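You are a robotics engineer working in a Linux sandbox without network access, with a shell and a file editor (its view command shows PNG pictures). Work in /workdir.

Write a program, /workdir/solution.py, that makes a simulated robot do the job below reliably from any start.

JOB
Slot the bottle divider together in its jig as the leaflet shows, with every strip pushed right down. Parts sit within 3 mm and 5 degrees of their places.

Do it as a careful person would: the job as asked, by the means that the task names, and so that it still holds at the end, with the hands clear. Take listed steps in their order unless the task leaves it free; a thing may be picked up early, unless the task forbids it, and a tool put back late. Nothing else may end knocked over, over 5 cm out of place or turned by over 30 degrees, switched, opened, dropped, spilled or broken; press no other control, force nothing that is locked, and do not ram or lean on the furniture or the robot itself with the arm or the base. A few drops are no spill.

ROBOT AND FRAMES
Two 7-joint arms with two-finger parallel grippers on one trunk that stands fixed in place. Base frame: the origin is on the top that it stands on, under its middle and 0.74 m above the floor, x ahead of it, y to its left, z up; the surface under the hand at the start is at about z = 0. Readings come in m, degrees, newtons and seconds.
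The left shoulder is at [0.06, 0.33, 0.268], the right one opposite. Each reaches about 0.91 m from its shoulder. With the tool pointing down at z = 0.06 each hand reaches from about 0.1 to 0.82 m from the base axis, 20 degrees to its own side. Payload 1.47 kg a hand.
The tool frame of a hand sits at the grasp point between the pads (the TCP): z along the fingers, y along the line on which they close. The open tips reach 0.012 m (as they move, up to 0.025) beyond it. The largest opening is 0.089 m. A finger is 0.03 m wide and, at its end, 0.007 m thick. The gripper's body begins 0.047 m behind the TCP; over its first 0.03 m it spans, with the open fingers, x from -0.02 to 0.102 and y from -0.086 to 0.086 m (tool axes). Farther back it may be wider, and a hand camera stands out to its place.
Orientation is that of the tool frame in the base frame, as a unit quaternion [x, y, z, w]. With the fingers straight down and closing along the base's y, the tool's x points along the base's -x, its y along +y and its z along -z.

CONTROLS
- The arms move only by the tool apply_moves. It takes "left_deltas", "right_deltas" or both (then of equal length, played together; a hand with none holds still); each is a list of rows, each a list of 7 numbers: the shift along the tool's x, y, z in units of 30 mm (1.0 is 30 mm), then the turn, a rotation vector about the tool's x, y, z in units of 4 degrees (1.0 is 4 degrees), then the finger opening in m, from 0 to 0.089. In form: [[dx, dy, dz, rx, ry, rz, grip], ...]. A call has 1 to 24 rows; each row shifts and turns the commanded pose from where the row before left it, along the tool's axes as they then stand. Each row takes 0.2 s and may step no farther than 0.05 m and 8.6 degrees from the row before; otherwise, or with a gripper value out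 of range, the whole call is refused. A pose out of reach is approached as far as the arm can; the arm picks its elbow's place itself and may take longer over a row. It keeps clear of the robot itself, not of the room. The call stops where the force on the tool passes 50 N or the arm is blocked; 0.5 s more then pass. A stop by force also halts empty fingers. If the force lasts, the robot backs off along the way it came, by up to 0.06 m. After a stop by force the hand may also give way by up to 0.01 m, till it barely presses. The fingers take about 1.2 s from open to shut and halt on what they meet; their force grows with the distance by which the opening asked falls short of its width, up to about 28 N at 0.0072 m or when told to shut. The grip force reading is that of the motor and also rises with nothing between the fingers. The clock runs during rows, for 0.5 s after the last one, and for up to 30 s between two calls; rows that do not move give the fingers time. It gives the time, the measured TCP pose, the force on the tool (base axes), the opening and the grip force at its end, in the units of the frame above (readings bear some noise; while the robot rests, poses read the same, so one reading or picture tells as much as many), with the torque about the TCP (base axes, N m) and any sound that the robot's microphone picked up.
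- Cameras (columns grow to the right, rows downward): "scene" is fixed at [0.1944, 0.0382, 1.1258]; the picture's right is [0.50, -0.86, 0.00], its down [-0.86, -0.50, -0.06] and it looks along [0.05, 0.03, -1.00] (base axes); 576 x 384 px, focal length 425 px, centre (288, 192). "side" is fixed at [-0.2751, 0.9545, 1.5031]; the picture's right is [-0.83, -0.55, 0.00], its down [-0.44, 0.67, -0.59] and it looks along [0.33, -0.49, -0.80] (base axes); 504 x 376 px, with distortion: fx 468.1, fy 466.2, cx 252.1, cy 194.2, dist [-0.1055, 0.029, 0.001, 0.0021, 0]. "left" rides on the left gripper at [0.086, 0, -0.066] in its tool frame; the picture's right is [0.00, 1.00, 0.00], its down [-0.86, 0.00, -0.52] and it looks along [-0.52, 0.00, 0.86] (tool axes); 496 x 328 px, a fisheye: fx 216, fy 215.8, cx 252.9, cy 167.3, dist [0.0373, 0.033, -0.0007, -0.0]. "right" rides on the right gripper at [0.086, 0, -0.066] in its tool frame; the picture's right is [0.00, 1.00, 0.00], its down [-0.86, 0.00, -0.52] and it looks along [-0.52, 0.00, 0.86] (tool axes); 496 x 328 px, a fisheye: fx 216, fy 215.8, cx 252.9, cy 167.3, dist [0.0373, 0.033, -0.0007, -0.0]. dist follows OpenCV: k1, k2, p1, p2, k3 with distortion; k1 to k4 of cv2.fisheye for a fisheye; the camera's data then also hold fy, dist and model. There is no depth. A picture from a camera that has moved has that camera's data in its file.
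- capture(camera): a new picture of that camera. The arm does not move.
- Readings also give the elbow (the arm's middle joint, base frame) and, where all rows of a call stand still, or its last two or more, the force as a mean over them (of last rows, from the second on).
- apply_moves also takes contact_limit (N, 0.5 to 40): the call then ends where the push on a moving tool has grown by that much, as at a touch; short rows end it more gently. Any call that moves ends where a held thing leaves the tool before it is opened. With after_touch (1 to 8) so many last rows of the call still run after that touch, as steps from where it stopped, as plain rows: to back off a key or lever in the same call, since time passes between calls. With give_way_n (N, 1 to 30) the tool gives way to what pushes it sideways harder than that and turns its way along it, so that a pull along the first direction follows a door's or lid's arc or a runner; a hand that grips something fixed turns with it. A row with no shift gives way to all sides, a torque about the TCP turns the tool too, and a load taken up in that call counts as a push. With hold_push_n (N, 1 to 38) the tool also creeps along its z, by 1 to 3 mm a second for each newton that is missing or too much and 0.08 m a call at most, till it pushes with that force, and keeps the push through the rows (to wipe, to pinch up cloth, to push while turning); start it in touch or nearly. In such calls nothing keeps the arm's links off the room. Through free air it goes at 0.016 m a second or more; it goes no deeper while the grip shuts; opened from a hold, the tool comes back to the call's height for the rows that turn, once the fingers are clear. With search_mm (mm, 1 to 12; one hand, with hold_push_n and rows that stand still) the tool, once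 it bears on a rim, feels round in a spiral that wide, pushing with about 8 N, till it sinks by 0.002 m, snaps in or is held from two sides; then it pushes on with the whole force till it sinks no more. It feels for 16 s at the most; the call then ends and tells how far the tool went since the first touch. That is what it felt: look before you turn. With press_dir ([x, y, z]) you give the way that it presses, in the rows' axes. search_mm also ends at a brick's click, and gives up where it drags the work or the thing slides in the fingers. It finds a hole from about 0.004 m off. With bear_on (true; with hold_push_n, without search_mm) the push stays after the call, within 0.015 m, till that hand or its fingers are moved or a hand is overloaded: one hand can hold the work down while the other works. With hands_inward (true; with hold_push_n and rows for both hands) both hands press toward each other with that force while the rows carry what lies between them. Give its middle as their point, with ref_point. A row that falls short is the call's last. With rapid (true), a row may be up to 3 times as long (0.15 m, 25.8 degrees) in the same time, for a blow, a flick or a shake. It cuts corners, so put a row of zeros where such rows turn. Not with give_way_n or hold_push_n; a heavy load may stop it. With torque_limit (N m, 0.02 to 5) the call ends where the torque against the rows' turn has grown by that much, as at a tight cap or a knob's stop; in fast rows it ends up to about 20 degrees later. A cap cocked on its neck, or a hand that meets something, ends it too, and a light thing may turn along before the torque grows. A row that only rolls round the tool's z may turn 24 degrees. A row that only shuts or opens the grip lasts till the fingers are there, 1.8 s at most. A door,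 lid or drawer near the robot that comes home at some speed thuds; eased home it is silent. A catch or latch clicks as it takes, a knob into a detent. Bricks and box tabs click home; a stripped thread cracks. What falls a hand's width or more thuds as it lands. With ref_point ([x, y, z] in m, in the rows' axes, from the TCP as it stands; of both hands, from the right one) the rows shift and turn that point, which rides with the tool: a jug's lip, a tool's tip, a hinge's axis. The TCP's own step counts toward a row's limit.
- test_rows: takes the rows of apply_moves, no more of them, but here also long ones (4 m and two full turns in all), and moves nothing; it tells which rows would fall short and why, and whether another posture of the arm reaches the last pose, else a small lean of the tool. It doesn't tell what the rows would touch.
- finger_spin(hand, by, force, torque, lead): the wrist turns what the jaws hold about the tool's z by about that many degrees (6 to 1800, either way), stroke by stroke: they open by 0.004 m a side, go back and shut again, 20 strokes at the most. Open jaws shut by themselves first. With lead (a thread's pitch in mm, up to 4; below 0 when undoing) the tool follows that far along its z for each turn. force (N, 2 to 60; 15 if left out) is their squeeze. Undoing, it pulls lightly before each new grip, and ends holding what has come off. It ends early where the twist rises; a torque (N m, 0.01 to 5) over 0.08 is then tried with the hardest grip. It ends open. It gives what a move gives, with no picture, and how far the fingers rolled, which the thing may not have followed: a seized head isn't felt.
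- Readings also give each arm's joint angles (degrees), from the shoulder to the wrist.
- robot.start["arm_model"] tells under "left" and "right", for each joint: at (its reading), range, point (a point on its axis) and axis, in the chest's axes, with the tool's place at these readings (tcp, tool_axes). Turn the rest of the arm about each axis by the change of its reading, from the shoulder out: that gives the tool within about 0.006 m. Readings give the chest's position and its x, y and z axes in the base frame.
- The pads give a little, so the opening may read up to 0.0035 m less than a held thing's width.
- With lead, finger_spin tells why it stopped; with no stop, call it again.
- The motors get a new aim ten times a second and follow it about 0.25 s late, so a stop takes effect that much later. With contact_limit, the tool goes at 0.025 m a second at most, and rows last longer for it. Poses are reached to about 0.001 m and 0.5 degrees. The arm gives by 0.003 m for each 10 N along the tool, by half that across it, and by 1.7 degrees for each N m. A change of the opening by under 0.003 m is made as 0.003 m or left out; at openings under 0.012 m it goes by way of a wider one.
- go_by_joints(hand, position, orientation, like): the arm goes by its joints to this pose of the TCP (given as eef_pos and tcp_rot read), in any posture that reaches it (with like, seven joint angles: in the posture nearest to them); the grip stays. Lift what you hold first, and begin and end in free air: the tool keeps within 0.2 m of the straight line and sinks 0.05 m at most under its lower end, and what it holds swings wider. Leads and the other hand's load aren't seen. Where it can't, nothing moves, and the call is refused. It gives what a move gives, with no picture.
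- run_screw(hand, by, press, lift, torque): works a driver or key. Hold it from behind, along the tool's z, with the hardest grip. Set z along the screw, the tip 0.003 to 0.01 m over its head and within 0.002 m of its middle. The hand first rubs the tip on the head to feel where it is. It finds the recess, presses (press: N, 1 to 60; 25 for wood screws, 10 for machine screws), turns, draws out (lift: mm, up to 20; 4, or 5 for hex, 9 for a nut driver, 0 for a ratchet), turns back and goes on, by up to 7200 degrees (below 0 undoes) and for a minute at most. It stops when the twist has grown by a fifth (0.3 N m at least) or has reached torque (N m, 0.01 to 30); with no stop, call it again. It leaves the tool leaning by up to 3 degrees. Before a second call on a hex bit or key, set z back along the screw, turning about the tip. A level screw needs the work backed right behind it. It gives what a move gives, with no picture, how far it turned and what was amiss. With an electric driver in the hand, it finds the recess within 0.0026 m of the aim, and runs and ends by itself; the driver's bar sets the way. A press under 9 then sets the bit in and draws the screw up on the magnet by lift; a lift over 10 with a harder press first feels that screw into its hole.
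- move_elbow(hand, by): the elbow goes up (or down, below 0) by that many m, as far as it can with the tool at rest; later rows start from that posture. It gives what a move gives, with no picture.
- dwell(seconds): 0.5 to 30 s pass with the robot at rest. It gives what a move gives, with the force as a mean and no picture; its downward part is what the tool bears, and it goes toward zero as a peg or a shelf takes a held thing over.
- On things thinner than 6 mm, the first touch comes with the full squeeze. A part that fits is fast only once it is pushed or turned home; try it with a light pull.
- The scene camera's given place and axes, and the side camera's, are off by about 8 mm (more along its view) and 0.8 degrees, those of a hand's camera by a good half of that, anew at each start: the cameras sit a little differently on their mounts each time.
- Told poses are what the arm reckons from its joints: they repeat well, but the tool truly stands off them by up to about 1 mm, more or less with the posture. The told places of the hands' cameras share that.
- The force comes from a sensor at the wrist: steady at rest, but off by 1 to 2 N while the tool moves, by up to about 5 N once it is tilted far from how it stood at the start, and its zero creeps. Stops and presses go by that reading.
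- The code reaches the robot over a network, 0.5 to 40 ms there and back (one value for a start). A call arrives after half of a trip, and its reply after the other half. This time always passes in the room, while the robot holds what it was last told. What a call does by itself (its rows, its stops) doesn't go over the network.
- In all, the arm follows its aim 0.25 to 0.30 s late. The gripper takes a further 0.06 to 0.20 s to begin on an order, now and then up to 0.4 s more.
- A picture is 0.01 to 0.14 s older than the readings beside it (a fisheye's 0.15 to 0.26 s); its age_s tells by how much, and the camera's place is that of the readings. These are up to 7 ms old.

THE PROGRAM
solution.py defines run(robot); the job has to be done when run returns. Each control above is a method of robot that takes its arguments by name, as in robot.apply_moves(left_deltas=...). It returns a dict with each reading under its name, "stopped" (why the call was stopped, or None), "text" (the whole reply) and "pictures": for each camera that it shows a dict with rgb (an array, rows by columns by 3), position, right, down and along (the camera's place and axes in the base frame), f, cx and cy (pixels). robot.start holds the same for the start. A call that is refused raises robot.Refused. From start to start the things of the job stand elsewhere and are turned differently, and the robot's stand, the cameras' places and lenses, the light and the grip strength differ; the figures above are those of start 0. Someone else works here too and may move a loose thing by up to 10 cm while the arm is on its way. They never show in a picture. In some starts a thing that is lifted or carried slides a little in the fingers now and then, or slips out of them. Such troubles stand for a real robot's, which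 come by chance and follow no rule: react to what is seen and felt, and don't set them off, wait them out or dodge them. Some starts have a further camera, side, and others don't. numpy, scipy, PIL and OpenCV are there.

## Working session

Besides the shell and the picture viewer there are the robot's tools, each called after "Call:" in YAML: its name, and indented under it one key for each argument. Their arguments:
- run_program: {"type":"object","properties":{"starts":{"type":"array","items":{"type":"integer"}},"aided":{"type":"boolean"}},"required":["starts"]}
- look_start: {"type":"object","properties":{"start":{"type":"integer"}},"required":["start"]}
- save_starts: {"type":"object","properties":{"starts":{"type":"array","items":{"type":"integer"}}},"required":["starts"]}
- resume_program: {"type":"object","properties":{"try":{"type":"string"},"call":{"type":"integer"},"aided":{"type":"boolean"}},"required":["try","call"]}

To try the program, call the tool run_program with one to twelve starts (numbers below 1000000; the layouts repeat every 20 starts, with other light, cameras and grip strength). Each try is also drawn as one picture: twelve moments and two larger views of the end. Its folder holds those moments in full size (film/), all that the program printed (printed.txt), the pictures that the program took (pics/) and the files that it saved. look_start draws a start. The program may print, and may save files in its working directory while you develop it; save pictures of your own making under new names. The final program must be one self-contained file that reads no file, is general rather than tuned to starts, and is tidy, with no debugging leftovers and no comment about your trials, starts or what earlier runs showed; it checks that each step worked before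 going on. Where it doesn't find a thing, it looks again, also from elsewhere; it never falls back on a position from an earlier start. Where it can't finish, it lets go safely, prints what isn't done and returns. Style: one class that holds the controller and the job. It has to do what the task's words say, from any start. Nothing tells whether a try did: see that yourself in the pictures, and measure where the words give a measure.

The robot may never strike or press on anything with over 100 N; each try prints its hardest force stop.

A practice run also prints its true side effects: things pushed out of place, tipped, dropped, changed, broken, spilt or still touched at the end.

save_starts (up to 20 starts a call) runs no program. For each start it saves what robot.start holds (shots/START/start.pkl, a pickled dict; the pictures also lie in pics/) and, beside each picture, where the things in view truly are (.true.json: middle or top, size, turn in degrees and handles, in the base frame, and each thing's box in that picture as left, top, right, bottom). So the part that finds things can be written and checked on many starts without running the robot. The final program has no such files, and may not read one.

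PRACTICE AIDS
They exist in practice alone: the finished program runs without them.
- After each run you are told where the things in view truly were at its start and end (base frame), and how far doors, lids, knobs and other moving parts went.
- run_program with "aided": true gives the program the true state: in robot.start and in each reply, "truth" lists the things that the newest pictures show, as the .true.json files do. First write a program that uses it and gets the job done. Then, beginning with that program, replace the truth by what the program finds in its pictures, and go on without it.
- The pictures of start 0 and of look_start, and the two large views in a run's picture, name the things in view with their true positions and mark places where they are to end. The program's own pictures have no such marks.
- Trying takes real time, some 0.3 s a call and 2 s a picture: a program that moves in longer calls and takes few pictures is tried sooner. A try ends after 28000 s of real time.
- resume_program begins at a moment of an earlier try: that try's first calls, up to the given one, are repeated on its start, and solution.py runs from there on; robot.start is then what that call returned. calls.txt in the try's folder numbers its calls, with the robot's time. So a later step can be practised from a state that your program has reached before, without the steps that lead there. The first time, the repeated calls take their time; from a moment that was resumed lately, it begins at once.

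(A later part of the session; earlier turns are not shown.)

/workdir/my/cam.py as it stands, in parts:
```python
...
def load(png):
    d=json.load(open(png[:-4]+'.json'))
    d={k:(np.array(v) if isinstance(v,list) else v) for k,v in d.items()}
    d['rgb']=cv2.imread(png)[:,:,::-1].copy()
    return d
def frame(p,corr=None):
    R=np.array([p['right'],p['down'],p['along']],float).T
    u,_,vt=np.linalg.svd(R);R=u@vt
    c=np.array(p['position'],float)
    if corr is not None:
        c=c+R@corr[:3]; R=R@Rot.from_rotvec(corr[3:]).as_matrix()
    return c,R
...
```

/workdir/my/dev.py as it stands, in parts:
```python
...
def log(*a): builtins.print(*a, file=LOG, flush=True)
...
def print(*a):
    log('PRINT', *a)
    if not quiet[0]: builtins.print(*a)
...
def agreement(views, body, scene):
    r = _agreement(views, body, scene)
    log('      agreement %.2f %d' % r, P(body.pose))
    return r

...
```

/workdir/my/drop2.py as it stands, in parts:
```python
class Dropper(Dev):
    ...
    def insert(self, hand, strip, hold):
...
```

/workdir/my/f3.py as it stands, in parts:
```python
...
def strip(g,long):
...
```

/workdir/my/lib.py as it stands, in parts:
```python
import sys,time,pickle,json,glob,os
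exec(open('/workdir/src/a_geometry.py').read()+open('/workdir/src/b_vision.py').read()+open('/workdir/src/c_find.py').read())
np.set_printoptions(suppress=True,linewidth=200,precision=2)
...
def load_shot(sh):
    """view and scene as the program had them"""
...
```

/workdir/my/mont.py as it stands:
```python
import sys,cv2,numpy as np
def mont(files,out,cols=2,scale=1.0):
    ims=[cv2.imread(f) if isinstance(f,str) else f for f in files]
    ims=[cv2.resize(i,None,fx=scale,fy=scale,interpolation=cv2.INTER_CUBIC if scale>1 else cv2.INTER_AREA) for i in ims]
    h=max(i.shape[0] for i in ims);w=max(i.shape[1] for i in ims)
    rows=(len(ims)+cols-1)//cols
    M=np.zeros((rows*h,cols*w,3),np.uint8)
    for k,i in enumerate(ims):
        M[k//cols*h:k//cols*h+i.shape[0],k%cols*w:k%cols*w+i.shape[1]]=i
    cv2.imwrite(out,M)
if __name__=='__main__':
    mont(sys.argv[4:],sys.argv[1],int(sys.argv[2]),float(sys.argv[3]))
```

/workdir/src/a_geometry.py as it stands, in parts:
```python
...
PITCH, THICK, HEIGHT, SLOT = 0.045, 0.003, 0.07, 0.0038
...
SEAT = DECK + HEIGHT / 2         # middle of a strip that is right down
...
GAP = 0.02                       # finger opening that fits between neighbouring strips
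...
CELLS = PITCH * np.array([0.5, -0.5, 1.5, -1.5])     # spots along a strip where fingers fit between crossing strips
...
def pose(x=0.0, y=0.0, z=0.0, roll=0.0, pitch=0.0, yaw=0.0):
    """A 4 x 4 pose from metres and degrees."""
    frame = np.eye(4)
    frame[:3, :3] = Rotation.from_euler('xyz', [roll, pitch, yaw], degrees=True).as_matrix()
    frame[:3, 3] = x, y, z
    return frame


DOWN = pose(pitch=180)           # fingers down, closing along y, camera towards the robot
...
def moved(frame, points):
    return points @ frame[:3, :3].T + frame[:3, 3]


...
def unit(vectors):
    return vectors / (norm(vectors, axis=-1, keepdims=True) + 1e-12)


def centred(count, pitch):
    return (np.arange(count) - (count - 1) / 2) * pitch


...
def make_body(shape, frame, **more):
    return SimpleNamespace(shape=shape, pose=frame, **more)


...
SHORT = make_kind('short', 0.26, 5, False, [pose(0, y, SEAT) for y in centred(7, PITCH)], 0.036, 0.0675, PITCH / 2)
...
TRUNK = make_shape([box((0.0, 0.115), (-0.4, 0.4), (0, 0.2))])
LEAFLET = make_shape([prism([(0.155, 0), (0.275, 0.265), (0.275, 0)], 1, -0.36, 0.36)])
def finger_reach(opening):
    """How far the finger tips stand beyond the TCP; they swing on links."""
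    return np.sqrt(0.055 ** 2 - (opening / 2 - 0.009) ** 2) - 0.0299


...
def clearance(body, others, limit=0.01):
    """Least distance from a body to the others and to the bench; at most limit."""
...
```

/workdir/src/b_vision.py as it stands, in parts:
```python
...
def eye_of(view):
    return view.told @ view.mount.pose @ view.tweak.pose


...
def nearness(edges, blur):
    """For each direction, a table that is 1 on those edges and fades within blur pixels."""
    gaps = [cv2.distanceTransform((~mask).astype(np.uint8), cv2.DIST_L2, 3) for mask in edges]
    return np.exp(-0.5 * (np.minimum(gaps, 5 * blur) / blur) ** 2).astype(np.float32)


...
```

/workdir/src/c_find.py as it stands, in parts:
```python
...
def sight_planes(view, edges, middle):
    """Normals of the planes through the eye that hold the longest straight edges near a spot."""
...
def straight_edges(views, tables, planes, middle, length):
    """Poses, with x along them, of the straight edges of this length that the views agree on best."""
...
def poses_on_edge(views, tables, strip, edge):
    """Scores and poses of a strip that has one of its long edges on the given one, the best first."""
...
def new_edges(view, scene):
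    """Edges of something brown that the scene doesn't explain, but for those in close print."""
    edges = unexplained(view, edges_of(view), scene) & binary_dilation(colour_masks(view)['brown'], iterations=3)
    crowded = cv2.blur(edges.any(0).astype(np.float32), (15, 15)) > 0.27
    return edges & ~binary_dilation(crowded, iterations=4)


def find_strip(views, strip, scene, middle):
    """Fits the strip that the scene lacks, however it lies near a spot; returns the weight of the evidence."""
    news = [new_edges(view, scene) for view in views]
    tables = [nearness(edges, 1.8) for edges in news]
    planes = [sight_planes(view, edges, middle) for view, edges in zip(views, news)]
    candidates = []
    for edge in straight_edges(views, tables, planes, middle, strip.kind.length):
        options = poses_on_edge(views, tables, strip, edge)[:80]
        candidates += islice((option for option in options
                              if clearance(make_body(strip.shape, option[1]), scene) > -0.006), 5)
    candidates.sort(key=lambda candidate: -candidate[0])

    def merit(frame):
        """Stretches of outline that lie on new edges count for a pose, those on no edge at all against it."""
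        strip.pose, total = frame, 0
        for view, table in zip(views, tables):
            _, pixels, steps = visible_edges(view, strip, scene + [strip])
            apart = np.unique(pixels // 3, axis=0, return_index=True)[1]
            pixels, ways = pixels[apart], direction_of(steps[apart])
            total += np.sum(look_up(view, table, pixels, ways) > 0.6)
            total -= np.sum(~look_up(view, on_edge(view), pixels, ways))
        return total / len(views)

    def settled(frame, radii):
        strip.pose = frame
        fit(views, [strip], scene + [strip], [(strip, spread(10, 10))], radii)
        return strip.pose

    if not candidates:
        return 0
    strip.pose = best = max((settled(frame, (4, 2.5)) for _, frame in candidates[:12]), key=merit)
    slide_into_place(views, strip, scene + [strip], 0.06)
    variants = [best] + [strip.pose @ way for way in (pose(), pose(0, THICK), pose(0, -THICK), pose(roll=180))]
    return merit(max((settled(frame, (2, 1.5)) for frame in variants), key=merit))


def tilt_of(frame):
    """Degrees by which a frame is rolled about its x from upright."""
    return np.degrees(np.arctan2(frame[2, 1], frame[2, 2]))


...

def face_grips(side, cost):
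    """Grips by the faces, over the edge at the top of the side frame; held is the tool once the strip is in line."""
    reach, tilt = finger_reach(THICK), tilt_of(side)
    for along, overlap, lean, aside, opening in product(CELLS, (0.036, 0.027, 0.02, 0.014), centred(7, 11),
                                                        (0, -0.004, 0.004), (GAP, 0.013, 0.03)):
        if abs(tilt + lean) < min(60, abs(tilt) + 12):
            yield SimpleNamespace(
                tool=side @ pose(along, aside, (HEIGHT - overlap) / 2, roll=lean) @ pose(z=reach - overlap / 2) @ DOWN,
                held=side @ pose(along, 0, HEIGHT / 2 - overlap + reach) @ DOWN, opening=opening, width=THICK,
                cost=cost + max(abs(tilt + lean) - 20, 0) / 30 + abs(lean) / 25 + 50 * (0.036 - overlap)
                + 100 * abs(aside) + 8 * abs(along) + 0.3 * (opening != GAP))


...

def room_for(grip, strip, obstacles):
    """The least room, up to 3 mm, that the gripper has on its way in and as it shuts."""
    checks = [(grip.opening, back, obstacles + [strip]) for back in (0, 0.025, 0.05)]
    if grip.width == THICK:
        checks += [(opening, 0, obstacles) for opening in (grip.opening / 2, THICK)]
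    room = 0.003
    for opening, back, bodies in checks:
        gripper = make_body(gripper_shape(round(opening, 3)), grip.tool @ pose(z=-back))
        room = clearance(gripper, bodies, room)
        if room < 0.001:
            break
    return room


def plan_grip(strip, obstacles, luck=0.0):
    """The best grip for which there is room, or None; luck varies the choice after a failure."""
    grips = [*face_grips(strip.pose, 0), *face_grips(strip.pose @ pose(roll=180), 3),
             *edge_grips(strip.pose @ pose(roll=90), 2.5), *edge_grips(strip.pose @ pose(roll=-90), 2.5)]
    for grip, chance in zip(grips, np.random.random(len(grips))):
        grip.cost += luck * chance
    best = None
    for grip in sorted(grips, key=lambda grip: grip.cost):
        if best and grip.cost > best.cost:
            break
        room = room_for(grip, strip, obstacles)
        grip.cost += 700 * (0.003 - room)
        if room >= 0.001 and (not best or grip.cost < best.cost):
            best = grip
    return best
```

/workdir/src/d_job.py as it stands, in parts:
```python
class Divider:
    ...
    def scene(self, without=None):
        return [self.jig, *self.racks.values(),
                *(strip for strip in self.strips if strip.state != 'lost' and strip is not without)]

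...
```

```bash
cd /workdir && grep -n "FAKE DROP short" -A22 runs/014_start42/log.txt | grep "shot\|SEARCH\|move" | cut -c1-90 | sed 's/  */ /g'; grep -n "FAKE DROP short 3 9" -A22 runs/014_start43/log.txt | grep "shot\|SEARCH\|move" | cut -c1-90| sed 's/  */ /g'; cat > my/show.py <<'E'
import sys,pickle
sys.path.insert(0,'/workdir/my')
from mont import mont
S=pickle.load(open(sys.argv[1]+'/shots.pkl','rb'))
mont([S[int(i)]['picture']['rgb'][:,:,::-1].copy() for i in sys.argv[3:]],sys.argv[2],2 if len(sys.argv)<8 else 3,1.3 if len(sys.argv)<8 else 1.0)
E
```

```text
517-SEARCH from [ 331.39 -241.76 142.2 0. 0.01 -0.11]
518- move r [291.69 -91.68 230. -0. 0. -0.11] err [ 0.11 -1.22 0.1 -0. 0
519- shot 71 right
520- move r [ 291.51 -181.68 230. -0. 0. -0.11] err [ 0.49 -0.42 0.2 -0
521- shot 72 right
522- move r [ 291.27 -301.68 230. -0. 0. -0.11] err [ 0.33 -0.32 -0.6 0
523- shot 73 right
524- move r [ 291.09 -391.68 230. -0. 0. -0.11] err [ 0.91 -0.12 -0.2 0
525- shot 74 right
526- move r [ 381.45 -211.86 220. 0. -0. -90.11] err [-0.25 0.66 0.2 -0
527- shot 75 right
528- move r [ 281.25 -311.66 220. 0. -0. -90.11] err [-0.15 -0.14 -0.5 0
529- shot 76 right
533- move r [ 303.38 -343.17 230. -0. 0. -0.07] err [ 0.82 -0.63 0.4 -0
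534- shot 77 right
535- move r [ 303.27 -433.17 230. -0. 0. -0.07] err [ 0.03 0.07 0.6 -0
536- shot 78 right
586-SEARCH from [ 281.9 -145.4 142.28 0.11 -0.11 0.11]
587- move r [241.6 4.52 230. 0. 0. 0.11] err [-0.2 -0.22 1.2 -0.34 -0
588- shot 69 right
589- move r [241.78 -85.48 230. 0. 0. 0.11] err [-0.38 0.08 0.7 -0.34 -0
590- shot 70 right
591- move r [ 242.02 -205.48 230. 0. 0. 0.11] err [-0.62 0.08 0. -0
592- shot 71 right
593- move r [ 242.19 -295.48 230. 0. 0. 0.11] err [ 0.11 -0.22 -0.2 -0
594- shot 72 right
595- move r [ 331.84 -115.3 220. 0. -0. -89.89] err [ 0.16 -0.3 0.2 0
596- shot 73 right
597- move r [ 232.04 -215.5 220. 0. -0. -89.89] err [ 0.16 -0.6 -0.1 0
598- shot 74 right
602- move r [ 200. -100.62 230. 0. -0. 0.09] err [0.6 0.32 0.3 0.11 
603- shot 75 right
604- move r [ 200. -190.62 230. 0. -0. 0.09] err [-0.3 -0.18 0. -0
605- shot 76 right
```

```bash
cd /workdir && python3 my/show.py runs/014_start42 my/a.png 71 72 73 74 75 76; python3 my/show.py runs/014_start43 my/b.png 69 70 71 72 73 74
```

```text
(no output)
```

View /workdir/my/a.png

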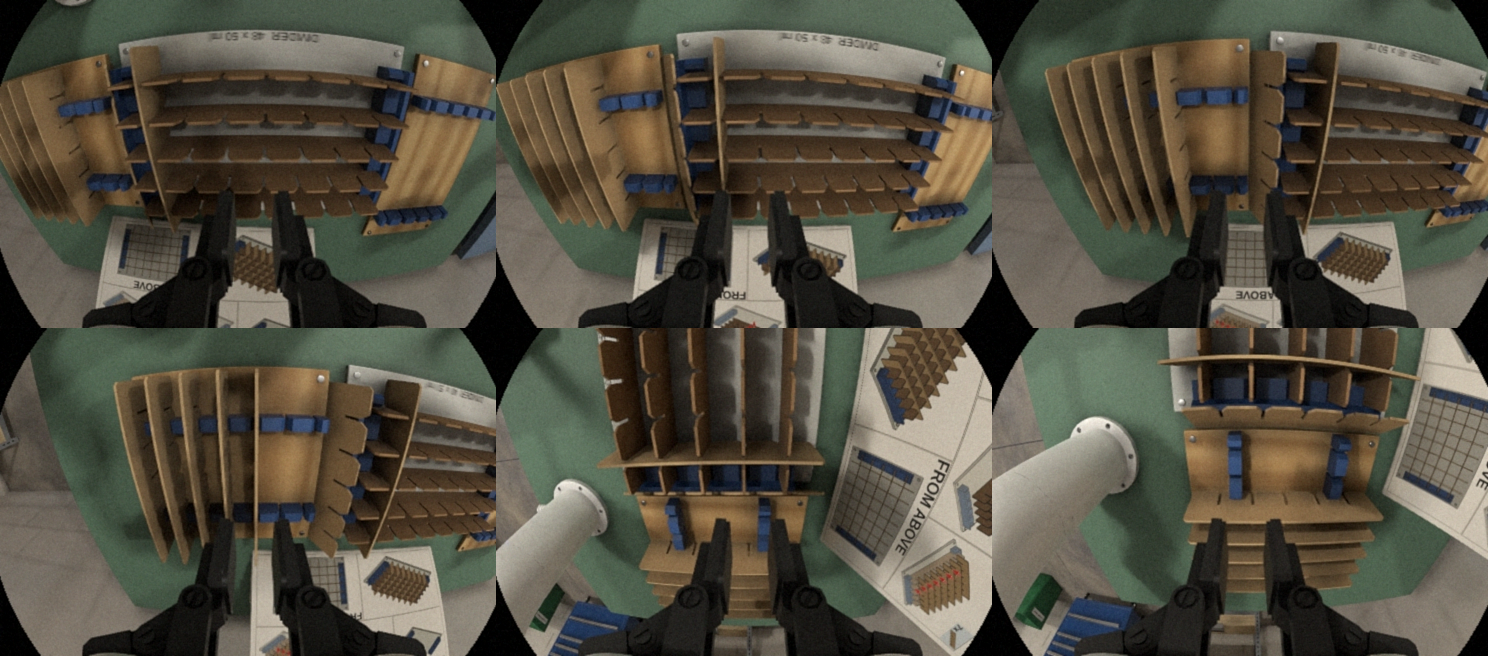

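```bash
cd /workdir && cat > my/cases.py <<'E'
"""collect first look_round of every search after a drop into my/cases/*.pkl"""
import sys,re,pickle,os,numpy as np
os.makedirs('/workdir/my/cases',exist_ok=True)
for d in sys.argv[1:]:
    if not os.path.exists(d+'/shots.pkl'): continue
    S=pickle.load(open(d+'/shots.pkl','rb'));L=open(d+'/log.txt').read().split('\n')
    for i,l in enumerate(L):
        if not l.startswith('SEARCH'): continue
        prev=[x for x in L[max(0,i-6):i] if x.startswith('PRINT')]
        if not prev or not ('fake drop' in prev[-1] or 'left the tool' in prev[-1]): continue
        spot=np.array([float(x) for x in re.findall(r'-?\d+\.?\d*(?:e-?\d+)?',l)][:3])/1e3
        idx=[]
        for m in L[i+1:]:
            if m.startswith('    shot'): idx.append(int(m.split()[1]))
            if 'agreement' in m or 'FOUND' in m or len(idx)==6: break
        if len(idx)<6: continue
        sh=[S[k] for k in idx]
        known=[p[:3,3] for n,st,p in sh[-1]['strips'] if st!='lost']
        kind=[n for n,st,p in sh[-1]['strips'] if st=='lost'][0]
        T=[t for s in sh[1:] for t in s['readings'].get('truth',[]) if kind in t['name'] and min(np.linalg.norm(np.array(t['centre'])-k)+(abs(t['tilt'])>3) for k in known)>0.008]
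        if not T: print('no truth',d,i);continue
        name=f"{os.path.basename(d)}_{idx[0]}"
        pickle.dump(dict(shots=sh,truth=T[-1],spot=spot,kind=kind),open(f'/workdir/my/cases/{name}.pkl','wb'))
        print(name,kind,np.round(np.array(T[-1]['centre'])-sh[0]['jig'][:3,3],3),T[-1]['yaw'],T[-1]['tilt'])
E
python3 my/cases.py runs/012_* runs/013_* runs/014_*; cat my/t6.py
```

```text
012_start6_33 short [ 0.007 -0.38   0.047] 0.0 0
013_start10_13 long [0.091 0.029 0.066] 83.0 7
013_start10_35 short [ 0.005 -0.308  0.047] 0.0 0
013_start22_41 short [ 0.022 -0.417  0.047] 0.0 0
013_start29_15 long [0.047 0.278 0.047] 0.0 0
013_start29_26 long [0.045 0.352 0.047] 0.0 0
013_start9_19 long [0.046 0.351 0.047] 0.0 0
014_start41_15 long [0.047 0.029 0.066] 80.0 7
014_start41_29 long [-0.112  0.082  0.037] 80.0 90
014_start41_48 short [ 0.001 -0.137  0.075] 0.0 1
014_start42_13 long [0.045 0.24  0.047] 0.0 0
014_start42_22 long [0.058 0.181 0.067] 39.0 59
014_start42_37 long [-0.003  0.102  0.056] 76.0 62
014_start42_52 long [0.013 0.207 0.065] 31.0 56
014_start42_71 short [ 0.014 -0.199  0.032] 0.0 152
014_start43_13 long [ 0.087 -0.019  0.066] 89.0 6
014_start43_28 long [0.002 0.166 0.084] 67.0 90
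014_start43_43 short [ 0.    -0.157  0.082] 2.0 0
014_start43_52 short [ 0.001 -0.154  0.082] 0.0 0
014_start43_69 short [ 0.001 -0.198  0.032] 0.0 28
014_start44_15 long [0.057 0.178 0.068] 37.0 58
014_start44_30 long [0.001 0.121 0.059] 70.0 61
014_start44_47 long [0.024 0.262 0.044] 12.0 90
014_start44_62 short [ 0.009 -0.239  0.047] 0.0 0
014_start44_69 short [ 0.004 -0.209  0.047] 0.0 99
014_start45_13 long [0.111 0.066 0.014] 57.0 90
014_start45_28 long [0.051 0.239 0.044] 4.0 90
014_start45_43 long [0.052 0.316 0.047] 0.0 0
014_start45_50 long [0.052 0.201 0.067] 26.0 56
014_start45_69 short [ 0.009 -0.215  0.048] -3.0 84
014_start46_17 long [0.005 0.155 0.064] 64.0 66
014_start46_26 long [-0.052  0.145  0.044] 68.0 94
014_start47_13 long [0.072 0.088 0.035] 48.0 101
014_start47_22 long [0.044 0.026 0.066] 80.0 7
014_start47_31 long [0.047 0.209 0.063] 22.0 62
014_start47_48 long [-0.034  0.106  0.084] 17.0 90
014_start47_64 short [-0.002 -0.176  0.083] 0.0 13
014_start47_80 short [ 0.023 -0.273  0.047] 0.0 0
014_start47_96 short [ 0.002 -0.045  0.047] 0.0 0
014_start47_111 short [ 0.001 -0.157  0.084] 1.0 90
exec(open('my/lib.py').read())
from mont import mont
ims=[]
for f in sys.argv[1:]:
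    D=pickle.load(open(f,'rb'))
    if not D['truth']:continue
    L=[load_shot(sh) for sh in D['shots'] if sh['camera']!='scene']
    views=[l[0] for l in L];_,scene,strips=L[0];strip=[s for s in strips if s.state=='lost'][0]
    t=time.time();m=find_strip(views,strip,scene,np.r_[D['spot'][:2],SEAT]);t=time.time()-t
    T=D['truth'][0]
    print(f,'merit',m,'agree %.2f %d'%agreement(views,strip,scene+[strip]),'err',np.round((strip.pose[:3,3]-T['centre'])*1e3,1),'tilt %.1f'%np.degrees(np.arccos(strip.pose[2,2])),T['tilt'],'yaw %.1f'%heading(strip.pose),T['yaw'],'clear %.1f'%(clearance(strip,scene)*1e3),'t %.1f'%t,flush=True)
    ims.append(draw(views[5],scene+[strip],1,[strip]))
mont(ims,'my/a.png',4,1)
```

```bash
cd /workdir && export OMP_NUM_THREADS=1 && python3 - <<'E'
import pickle,glob,os
for f in glob.glob('runs/011_*/drop.pkl'):
    D=pickle.load(open(f,'rb'))
    if D['truth']:
        D['truth']=D['truth'][0];D['shots']=[s for s in D['shots'] if s['camera']!='scene']
        pickle.dump(D,open('my/cases/'+f.split('/')[1]+'.pkl','wb'))
E
cat > my/t6.py <<'E'
exec(open('my/lib.py').read())
for f in sys.argv[1:]:
    D=pickle.load(open(f,'rb'))
    L=[load_shot(sh) for sh in D['shots']]
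    views=[l[0] for l in L];_,scene,strips=L[0];strip=[s for s in strips if s.state=='lost'][0]
    t=time.time();m=find_strip(views,strip,scene,np.r_[D['spot'][:2],SEAT]);t=time.time()-t
    T=D['truth'];err=(strip.pose[:3,3]-T['centre'])*1e3;tilt=np.degrees(np.arccos(strip.pose[2,2]))
    ok=norm(err)<4 and abs(tilt-T['tilt'])<8
    print(os.path.basename(f)[:-4],'ok ' if ok else 'BAD','merit %.0f'%m,'agree %.2f %d'%agreement(views,strip,scene+[strip]),'err',np.round(err,1),'tilt %.0f'%tilt,T['tilt'],'t %.1f'%t,flush=True)
    if ok: D['pose']=strip.pose;pickle.dump(D,open(f,'wb'))
E
ls my/cases/*.pkl | xargs -P2 -n 26 python3 my/t6.py | sort
```

```text
011_start20 ok  merit 90 agree 0.90 1493 err [-1.1 -0.2 -0.3] tilt 36 34 t 10.7
011_start21 ok  merit 187 agree 0.97 2665 err [-0.1 -0.6  0.4] tilt 71 72 t 11.9
011_start22 ok  merit 118 agree 0.89 1818 err [-1.   0.4  1.5] tilt 0 0 t 8.2
011_start23 ok  merit 92 agree 0.91 1587 err [-0.3 -1.  -0.3] tilt 35 34 t 10.8
011_start24 ok  merit 127 agree 0.90 1824 err [ 0.4 -0.2  0.3] tilt 0 0 t 12.1
011_start25 ok  merit 88 agree 0.87 1435 err [ 0.1  0.2 -0.3] tilt 0 0 t 12.4
011_start26 ok  merit 132 agree 0.87 2570 err [ 1.2 -0.2  0.3] tilt 0 0 t 13.8
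011_start27 ok  merit 83 agree 0.84 2090 err [-0.2  0.3 -0.5] tilt 0 0 t 11.4
011_start28 ok  merit 109 agree 0.85 1776 err [-0.8  0.3  0.7] tilt 0 0 t 10.5
011_start29 ok  merit 96 agree 0.88 1788 err [-0.3  0.1  0.8] tilt 0 0 t 11.3
011_start30 ok  merit 72 agree 0.89 1261 err [-1.   0.5 -0.3] tilt 13 12 t 11.2
011_start31 ok  merit 76 agree 0.89 1071 err [-0.3 -1.8  0.2] tilt 5 1 t 11.5
012_start6_33 ok  merit 107 agree 0.85 1648 err [-0.4 -0.5  0.6] tilt 0 0 t 8.9
013_start10_13 ok  merit 144 agree 0.84 2019 err [-0.3 -1.   1.6] tilt 7 7 t 10.6
013_start10_35 ok  merit 110 agree 0.83 1586 err [ 0.6 -1.1 -0. ] tilt 0 0 t 9.2
013_start22_41 ok  merit 101 agree 0.87 1553 err [-1.2  0.3  0.8] tilt 0 0 t 9.2
013_start29_15 ok  merit 112 agree 0.84 1940 err [ 0.2  0.2 -0.2] tilt 0 0 t 10.5
013_start29_26 ok  merit 111 agree 0.81 2189 err [-0.4  0.6  0.3] tilt 0 0 t 10.0
013_start9_19 ok  merit 124 agree 0.82 2159 err [-0.2  0.5  0.4] tilt 0 0 t 10.5
014_start41_15 ok  merit 162 agree 0.87 2139 err [-0.1  0.4  0.6] tilt 7 7 t 11.1
014_start41_29 ok  merit 180 agree 0.95 2164 err [-0.6  0.1  0.2] tilt 89 90 t 11.5
014_start41_48 BAD merit 39 agree 0.82 915 err [-0.7 -4.7  0.3] tilt 8 1 t 9.5
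014_start42_13 ok  merit 59 agree 0.71 2142 err [0.5 0.5 0.2] tilt 0 0 t 10.7
014_start42_22 ok  merit 209 agree 0.93 2292 err [1.2 0.9 0.3] tilt 60 59 t 11.1
014_start42_37 ok  merit 184 agree 0.91 2228 err [1.  1.2 0.3] tilt 62 62 t 10.4
014_start42_52 ok  merit 159 agree 0.88 2205 err [ 0.7  0.5 -0.2] tilt 56 56 t 9.3
014_start42_71 BAD merit 20 agree 0.66 905 err [  -0.8 -215.2   29.4] tilt 90 152 t 9.0
014_start43_13 ok  merit 156 agree 0.91 2184 err [-0.7 -0.7  0.5] tilt 6 6 t 10.7
014_start43_28 ok  merit 192 agree 0.94 2342 err [-1.2 -0.3  0.1] tilt 90 90 t 8.4
014_start43_43 ok  merit 112 agree 0.91 1415 err [ 0.1 -0.5 -0.4] tilt 0 0 t 8.3
014_start43_52 ok  merit 59 agree 0.89 1274 err [-0.6 -0.8  0.2] tilt 1 0 t 9.8
014_start43_69 ok  merit 29 agree 0.89 1271 err [-0.4 -1.2 -0.3] tilt 29 28 t 10.0
014_start44_15 ok  merit 199 agree 0.94 2413 err [-0.6  0.5  0.3] tilt 58 58 t 11.4
014_start44_30 ok  merit 206 agree 0.95 2243 err [0.1 1.5 1. ] tilt 61 61 t 11.1
014_start44_47 ok  merit 194 agree 0.94 2557 err [0.3 0.5 0. ] tilt 90 90 t 9.6
014_start44_62 ok  merit 72 agree 0.79 1562 err [-0.6  1.3  0.3] tilt 0 0 t 9.1
014_start44_69 ok  merit 128 agree 0.95 1828 err [0.1 1.7 0.4] tilt 100 99 t 9.5
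014_start45_13 ok  merit 243 agree 0.97 2638 err [-1.4 -1.1 -0.2] tilt 90 90 t 11.2
014_start45_28 ok  merit 216 agree 0.97 2596 err [-0.1 -1.4  0.6] tilt 90 90 t 11.0
014_start45_43 ok  merit 90 agree 0.79 2184 err [-0.7 -0.8  0.8] tilt 0 0 t 10.3
014_start45_50 ok  merit 188 agree 0.94 2409 err [-0.8 -0.8  0.7] tilt 56 56 t 10.3
014_start45_69 ok  merit 116 agree 0.94 1875 err [-0.1 -0.7  0.2] tilt 84 84 t 9.5
014_start46_17 ok  merit 252 agree 0.94 2435 err [ 0.6 -0.8  0.3] tilt 66 66 t 10.8
014_start46_26 ok  merit 184 agree 0.94 2313 err [ 0.6 -0.3  0.8] tilt 93 94 t 10.8
014_start47_111 ok  merit 130 agree 0.93 1858 err [-0.1 -2.2 -1.6] tilt 89 90 t 9.4
014_start47_13 ok  merit 240 agree 0.95 2547 err [-0.3 -0.   0.7] tilt 101 101 t 11.1
014_start47_22 ok  merit 169 agree 0.91 2120 err [-0.9  0.   0.7] tilt 7 7 t 10.9
014_start47_31 ok  merit 213 agree 0.95 2512 err [-0.7  0.1  0.5] tilt 62 62 t 11.2
014_start47_48 ok  merit 233 agree 0.97 2450 err [-0.4  0.1 -0.1] tilt 90 90 t 10.6
014_start47_64 ok  merit 91 agree 0.91 1478 err [-0.1 -1.7 -0.8] tilt 13 13 t 9.6
014_start47_80 ok  merit 91 agree 0.85 1589 err [-0.2 -0.5 -0.2] tilt 1 0 t 9.8
014_start47_96 ok  merit 80 agree 0.90 988 err [-0.8 -1.8 -1.4] tilt 1 0 t 10.4
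```

```bash
cd /workdir && export OMP_NUM_THREADS=1 && python3 - <<'E'
exec(open('my/lib.py').read())
from mont import mont
f='my/cases/014_start42_71.pkl';D=pickle.load(open(f,'rb'))
D['pose']=pose(.34422,-.27797,.03146,-151.31,0.03,179.86);pickle.dump(D,open(f,'wb'))
L=[load_shot(sh) for sh in D['shots']]
views=[l[0] for l in L];_,scene,strips=L[0];strip=[s for s in strips if s.state=='lost'][0]
middle=np.r_[D['spot'][:2],SEAT]
news=[new_edges(v,scene) for v in views];tables=[nearness(e,1.8) for e in news]
planes=[sight_planes(v,e,middle) for v,e in zip(views,news)]
strip.pose=D['pose']
for side in(-1,1):
    ends=moved(strip.pose,np.array([[-.13,0,side*.035],[.13,0,side*.035]]));print('edge',ends.round(3).tolist())
    for v,P in zip(views,planes):
        r=unit(ends-eye_of(v)[:3,3]);print('  ',len(P),np.round(min(np.abs(r@n).max() for n in P)*216,1))
for e in straight_edges(views,tables,planes,middle,strip.kind.length): print(e[:3,3].round(3),e[:3,0].round(2))
ims=[]
for v,e in zip(views,news):
    im=v.image[:,:,::-1].astype(np.uint8).copy();im[e.any(0)]=(0,0,255);ims.append(im)
mont(ims,'my/a.png',3,1)
E
```

```text
Traceback (most recent call last):
  File "<stdin>", line 2, in <module>
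ModuleNotFoundError: No module named 'mont'
```

View /workdir/my/a.png

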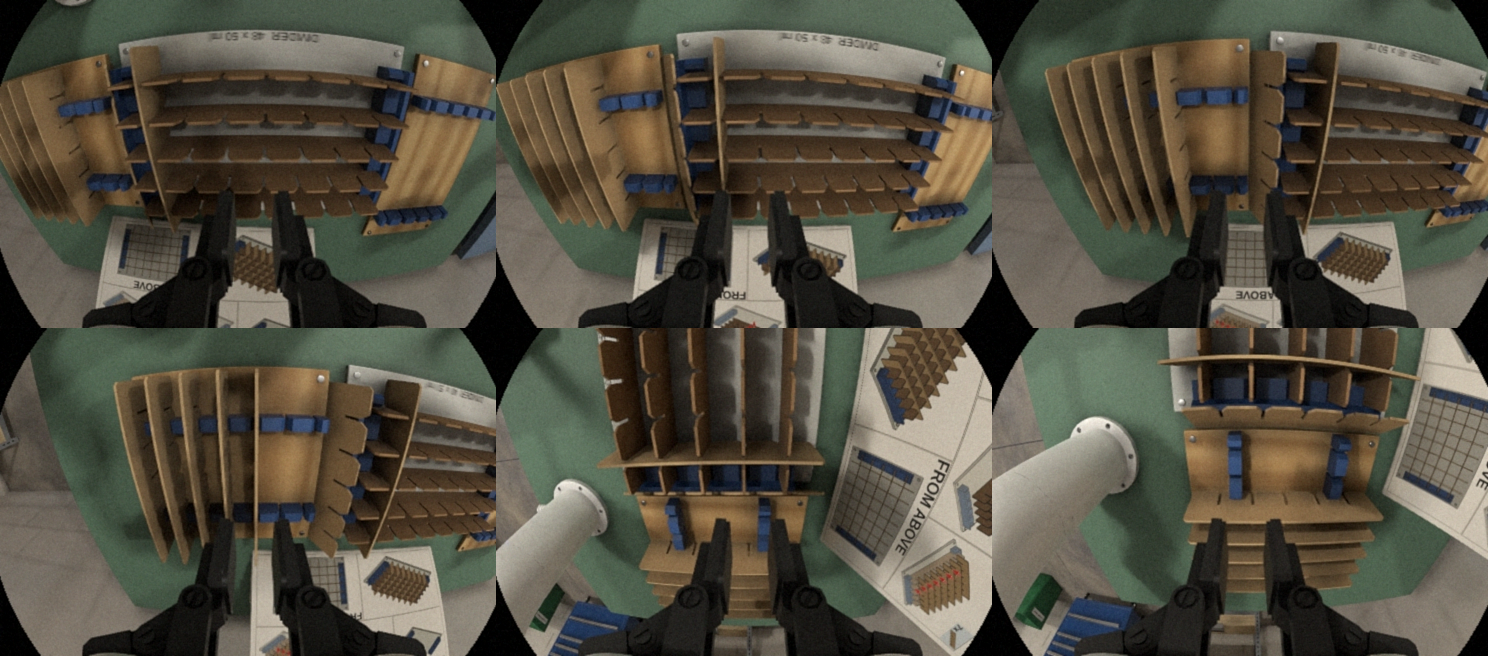

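```bash
cd /workdir && export OMP_NUM_THREADS=1 && sed -i '1s/^/import sys;sys.path.insert(0,"\/workdir\/my")\n/' my/lib.py && cat > my/t9.py <<'E'
exec(open('my/lib.py').read())
from mont import mont
f=sys.argv[1];D=pickle.load(open(f,'rb'))
L=[load_shot(sh) for sh in D['shots']]
views=[l[0] for l in L];_,scene,strips=L[0];strip=[s for s in strips if s.state=='lost'][0]
middle=np.r_[D['spot'][:2],SEAT]
news=[new_edges(v,scene) for v in views];tables=[nearness(e,1.8) for e in news]
planes=[sight_planes(v,e,middle) for v,e in zip(views,news)]
if 'pose' in D:
  strip.pose=D['pose']
  for side in(-1,1):
    ends=moved(strip.pose,np.array([[-.13,0,side*.035],[.13,0,side*.035]]));print('edge',ends.round(3).tolist())
    print([(len(P),float(np.round(min(np.abs(unit(ends-eye_of(v)[:3,3])@n).max() for n in P)*216,1))) for v,P in zip(views,planes)])
for e in straight_edges(views,tables,planes,middle,strip.kind.length): print(e[:3,3].round(3)*1e3,e[:3,0].round(2))
ims=[]
for v,e in zip(views,news):
    im=v.image[:,:,::-1].astype(np.uint8).copy();im[e.any(0)]=(0,0,255);ims.append(im)
mont(ims,'my/a.png',3,1)
E
python3 - <<'E'
exec(open('my/lib.py').read())
f='my/cases/014_start42_71.pkl';D=pickle.load(open(f,'rb'))
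D['pose']=pose(.34422,-.27797,.03146,-151.31,0.03,179.86);pickle.dump(D,open(f,'wb'))
E
python3 my/t9.py my/cases/014_start42_71.pkl
```

```text
edge [[0.474, -0.261, 0.062], [0.214, -0.261, 0.062]]
[(12, 2.5), (12, 19.7), (12, 31.1), (12, 1.1), (12, 16.0), (12, 35.0)]
edge [[0.474, -0.295, 0.001], [0.214, -0.294, 0.001]]
[(12, 7.5), (12, 11.7), (12, 3.8), (12, 4.9), (12, 16.9), (12, 53.0)]
[ 338. -458.   62.] [-1.   -0.01 -0.02]
[ 338. -493.   62.] [1.   0.01 0.01]
[ 320. -491.   68.] [-1.   -0.02 -0.04]
[ 342. -423.   60.] [1.   0.   0.01]
[ 388. -520.    3.] [1.   0.   0.01]
[ 287. -266.   17.] [ 0.01 -1.   -0.03]
```

View /workdir/my/a.png

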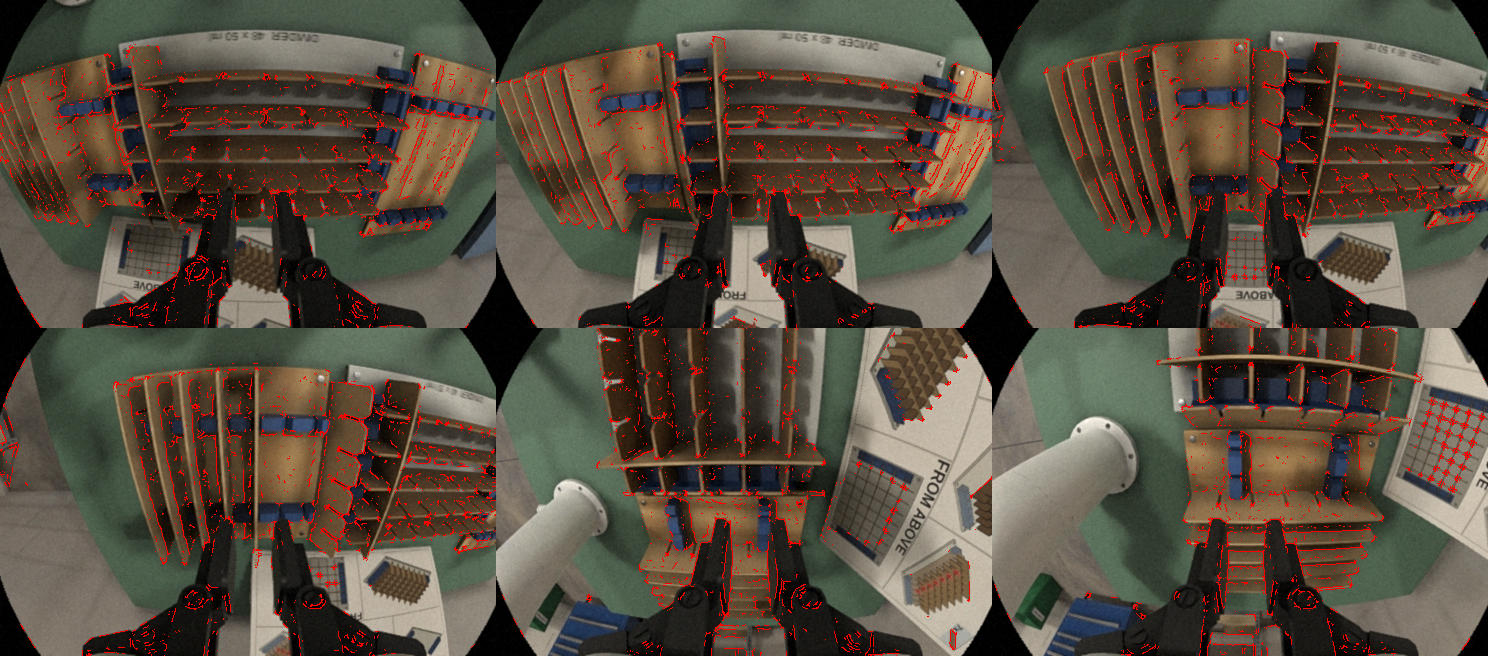

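```bash
cd /workdir && export OMP_NUM_THREADS=1
python3 - <<'E'
s=open('src/c_find.py').read()
s=s.replace('''def find_strip(views, strip, scene, middle):
    """Fits the strip that the scene lacks, however it lies near a spot; returns the weight of the evidence."""''',
'''def find_strip(views, strip, scene, middle, crevices):
    """Fits the strip that the scene lacks, however it lies near a spot; returns the weight of the evidence.

    crevices are lines on which one of its edges may rest unseen.
    """''')
s=s.replace('''    candidates = []
    for edge in straight_edges(views, tables, planes, middle, strip.kind.length):
        options = poses_on_edge(views, tables, strip, edge)[:80]
        candidates += islice((option for option in options
                              if clearance(make_body(strip.shape, option[1]), scene) > -0.006), 5)
    candidates.sort(key=lambda candidate: -candidate[0])
''','''
    def best_on(edges, count):
        found = []
        for edge in edges:
            options = poses_on_edge(views, tables, strip, edge)[:80]
            found += islice((option for option in options
                             if clearance(make_body(strip.shape, option[1]), scene) > -0.006), 5)
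        return [frame for _, frame in sorted(found, key=lambda option: -option[0])[:count]]
''')
s=s.replace('''    if not candidates:
        return 0
    strip.pose = best = max((settled(frame, (4, 2.5)) for _, frame in candidates[:12]), key=merit)''','''    candidates = best_on(straight_edges(views, tables, planes, middle, strip.kind.length), 12)
    candidates += best_on([line for line in crevices if norm((line[:3, 3] - middle)[:2]) < 0.2], 6)
    if not candidates:
        return 0
    strip.pose = best = max((settled(frame, (4, 2.5)) for frame in candidates), key=merit)''')
open('src/c_find.py','w').write(s)
s=open('my/t6.py').read()
s=s.replace("np.r_[D['spot'][:2],SEAT])","np.r_[D['spot'][:2],SEAT],[scene[0].pose @ pose(0, side * y, 0.001) for side in (-1, 1) for y in np.arange(0.195, 0.222, 0.005)])")
s=s.replace("    if ok: D","    if ok and 'pose' not in D: D")
open('my/t6.py','w').write(s)
E
ls my/cases/{011_start20,011_start23,014_start42_71,014_start43_69,014_start41_48,014_start44_69}.pkl | xargs -P2 -n 3 python3 my/t6.py | sort; cat my/t8.py
```

```text
011_start20 ok  merit 90 agree 0.90 1493 err [-1.1 -0.2 -0.3] tilt 36 34 t 15.6
011_start23 ok  merit 92 agree 0.91 1587 err [-0.3 -1.  -0.3] tilt 35 34 t 17.5
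014_start41_48 BAD merit 39 agree 0.82 915 err [-0.7 -4.7  0.3] tilt 8 1 t 16.4
014_start42_71 ok  merit 44 agree 0.90 1442 err [ 0.4 -0.2 -0.3] tilt 151 152 t 12.6
014_start43_69 ok  merit 29 agree 0.90 1271 err [-0.4 -1.2 -0.3] tilt 29 28 t 14.3
014_start44_69 ok  merit 128 agree 0.95 1828 err [0.1 1.7 0.4] tilt 100 99 t 15.8
exec(open('my/lib.py').read())
def P(frame): return np.round(np.r_[frame[:3,3]*1e3,Rotation.from_matrix(frame[:3,:3]).as_euler('xyz',degrees=True)],1)
for f in sys.argv[1:]:
    D=pickle.load(open(f,'rb'))
    L=[load_shot(sh) for sh in D['shots'] if sh['camera']!='scene']
    views=[l[0] for l in L];_,scene,strips=L[0];strip=[s for s in strips if s.state=='lost'][0]
    m=find_strip(views,strip,scene,np.r_[D['spot'][:2],SEAT])
    t=time.time();g=plan_grip(strip,scene)
    print(f,round(m),P(strip.pose),np.round((strip.pose[:3,3]-D['truth'][0]['centre'])*1e3,1),'->',g and (P(g.tool@DOWN),g.opening,g.width,round(g.cost,2)),round(time.time()-t,1))
```

```bash
cd /workdir && export OMP_NUM_THREADS=1 && python3 - <<'E'
s=open('src/c_find.py').read()
a=s.index('def face_grips');b=s.index('def room_for')
s=s[:a]+'''def off_cell(along):
    """Whether fingers at this spot along a strip would meet a crossing strip."""
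    return np.abs(CELLS - along).min() > 0.004


def face_grips(side, cost):
    """Grips by the faces, over the edge at the top of the side frame; held is the tool once the strip is in line."""
    reach, tilt = finger_reach(THICK), tilt_of(side)
    for overlap, lean, aside, opening in product((0.036, 0.027, 0.02, 0.014, 0.01), centred(7, 11),
                                                 (0, -0.004, 0.004), (GAP, 0.013, 0.03)):
        if abs(tilt + lean) < min(60, abs(tilt) + 12):
            yield SimpleNamespace(
                tool=side @ pose(0, aside, (HEIGHT - overlap) / 2, roll=lean) @ pose(z=reach - overlap / 2) @ DOWN,
                held=side @ pose(0, 0, HEIGHT / 2 - overlap + reach) @ DOWN, opening=opening, width=THICK,
                cost=cost + max(abs(tilt + lean) - 20, 0) / 30 + abs(lean) / 25 + 50 * (0.036 - overlap)
                + (overlap < 0.012) + 100 * abs(aside) + 0.3 * (opening != GAP))


def edge_grips(side, cost):
    """Grips across the whole width, over the face at the top of the side frame."""
    tilt = tilt_of(side)
    for depth, lean, margin in product((0.008, 0.001), centred(7, 10), (0.011, 0.007)):
        width, drop = HEIGHT * np.cos(np.radians(lean)), HEIGHT / 2 * abs(np.sin(np.radians(lean)))
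        tool = side @ pose(roll=lean) @ pose(z=finger_reach(width + margin) + THICK / 2 - drop - depth) @ DOWN
        if abs(tilt + lean) < min(45, abs(tilt) + 22):
            yield SimpleNamespace(tool=tool, held=tool, opening=width + margin, width=width,
                                  cost=cost + abs(tilt + lean) / 60 + abs(lean) / 15
                                  + 0.5 * (depth < 0.005) + 0.3 * (margin < 0.01))


def all_grips(strip):
    """Every sort of grip, at every spot along the strip."""
    sorts = [*face_grips(strip.pose, 0), *face_grips(strip.pose @ pose(roll=180), 3),
             *edge_grips(strip.pose @ pose(roll=90), 2.5), *edge_grips(strip.pose @ pose(roll=-90), 2.5)]
    for along in centred(2 * int((strip.kind.length / 2 - 0.01) / 0.0075) + 1, 0.0075):
        shift = pose(*along * strip.pose[:3, 0])
        for grip in sorts:
            awkward = grip.width == THICK and strip.kind is SHORT and off_cell(along)
            yield SimpleNamespace(tool=shift @ grip.tool, held=shift @ grip.held, opening=grip.opening,
                                  width=grip.width, cost=grip.cost + 15 * abs(along) + awkward)


'''+s[b:]
s=s.replace('''    grips = [*face_grips(strip.pose, 0), *face_grips(strip.pose @ pose(roll=180), 3),
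             *edge_grips(strip.pose @ pose(roll=90), 2.5), *edge_grips(strip.pose @ pose(roll=-90), 2.5)]
    for grip, chance''','''    grips = list(all_grips(strip))
    for grip, chance''')
open('src/c_find.py','w').write(s)
E
cat > my/t8.py <<'E'
exec(open('my/lib.py').read())
def P(frame): return np.round(np.r_[frame[:3,3]*1e3,Rotation.from_matrix(frame[:3,:3]).as_euler('xyz',degrees=True)]).astype(int)
for f in sys.argv[1:]:
    D=pickle.load(open(f,'rb'))
    if 'pose' not in D: continue
    _,scene,strips=load_shot(D['shots'][0]);strip=[s for s in strips if s.state=='lost'][0];strip.pose=D['pose']
    if abs(tilt_of(strip.pose))<8: continue
    scene=[b for b in scene if not (getattr(b,'kind',None) is SHORT and b.state=='seated')]
    obs=scene+[make_body(TRUNK,np.eye(4)),make_body(LEAFLET,scene[0].pose)]
    t=time.time();g=plan_grip(strip,obs)
    print(os.path.basename(f)[:-4],strip.kind.name,P(inv(scene[0].pose)@strip.pose),'->',g and (P(inv(strip.pose)@g.tool).tolist(),round(float(g.opening),3),round(float(g.width),3),round(float(g.cost),2),'room %.1f'%(room_for(g,strip,obs)*1e3)),round(time.time()-t,1),flush=True)
E
ls my/cases/*.pkl | xargs -P2 -n 13 python3 my/t8.py | sort
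```

```text
011_start20 short [  10 -214   30  -36    0 -180] -> ([-23, -10, 43, 147, 0, 180], 0.02, 0.003, 2.9, 'room 2.8') 4.0
011_start21 long [  49  223   66   71    3 -170] -> ([0, 16, 0, -90, 0, 180], 0.081, 0.07, 3.56, 'room 2.7') 3.1
011_start23 short [  23 -214   30  -35    0  180] -> ([-22, -10, 43, 147, 0, 180], 0.02, 0.003, 2.9, 'room 2.8') 4.8
011_start30 short [  -3 -192   35   13    0 -180] -> ([22, 0, 46, 180, 0, 180], 0.02, 0.003, 2.39, 'room 1.6') 3.7
014_start41_29 long [-113   82   37  -89    8 -100] -> ([0, -17, 0, 90, 0, -180], 0.077, 0.07, 3.7, 'room 2.4') 1.3
014_start42_22 long [  59  182   67  -60   -2 -141] -> ([23, -6, 31, 147, 0, 180], 0.03, 0.003, 2.63, 'room 3.0') 2.9
014_start42_37 long [  -2  103   56  -62    9 -104] -> ([23, -9, 0, 90, 0, 180], 0.081, 0.07, 3.31, 'room 3.0') 5.4
014_start42_52 long [  13  207   65  -56   -3 -149] -> ([-38, -6, 31, 147, 0, 180], 0.03, 0.003, 2.82, 'room 2.9') 5.1
014_start42_71 short [  14 -199   31 -151    0  180] -> ([-8, -7, -48, 22, 0, 180], 0.02, 0.003, 7.39, 'room 2.9') 20.2
014_start43_28 long [  1 166  84  90   0  67] -> ([45, 9, 0, -90, 0, 180], 0.081, 0.07, 3.18, 'room 3.0') 0.4
014_start43_69 short [   1 -199   32  -29    0    0] -> ([-23, -7, 48, 158, 0, 180], 0.02, 0.003, 3.52, 'room 3.0') 8.0
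014_start44_15 long [  57  179   68  -58   -2 -143] -> ([15, -5, 39, 158, 0, 180], 0.02, 0.003, 2.44, 'room 3.0') 1.4
014_start44_30 long [   1  123   60  -61   10 -110] -> ([22, -9, 0, 90, 0, 180], 0.081, 0.07, 3.33, 'room 3.0') 5.0
014_start44_47 long [  25  263   44  -90    0 -168] -> ([0, -9, 0, 90, 0, -180], 0.081, 0.07, 2.5, 'room 3.0') 0.1
014_start44_69 short [   4 -207   47 -100    0  180] -> None 14.0
014_start45_13 long [109  64  14  90   0  57] -> ([-15, 16, 0, -90, 0, 180], 0.081, 0.07, 3.75, 'room 2.3') 1.0
014_start45_28 long [  51  237   45  -90    0 -176] -> ([0, -17, 0, 90, 0, -180], 0.077, 0.07, 3.3, 'room 3.0') 0.4
014_start45_50 long [  51  200   68  -56   -2 -154] -> ([98, -1, 23, 169, 0, 180], 0.02, 0.003, 2.74, 'room 3.0') 4.7
014_start45_69 short [   8 -216   48   84    0  177] -> ([120, 17, 0, -90, 0, -180], 0.077, 0.07, 6.3, 'room 1.4') 7.4
014_start46_17 long [   6  154   64  -65   12 -116] -> ([-60, -6, 31, 147, 0, 180], 0.03, 0.003, 3.47, 'room 2.9') 5.7
014_start46_26 long [-51 145  45  93 -10  68] -> ([90, 9, 0, -90, 0, -180], 0.081, 0.07, 3.91, 'room 3.0') 0.4
014_start47_111 short [   1 -159   82   89    0 -179] -> ([-23, 9, 0, -90, 0, 180], 0.081, 0.07, 2.85, 'room 3.0') 0.1
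014_start47_13 long [ 71  88  36 101  -5  48] -> ([0, 9, 0, -90, 0, -180], 0.081, 0.07, 2.69, 'room 3.0') 0.1
014_start47_31 long [  46  209   64  -62   -1 -158] -> ([98, -1, 23, 169, 0, 180], 0.02, 0.003, 2.94, 'room 3.0') 3.3
014_start47_48 long [-35 106  84  90   0  17] -> ([0, 16, 0, -90, 0, 180], 0.081, 0.07, 3.62, 'room 2.1') 0.8
014_start47_64 short [  -2 -178   82  -13    0    0] -> ([-23, 0, 24, 180, 0, 180], 0.02, 0.003, 0.72, 'room 2.5') 0.5
```

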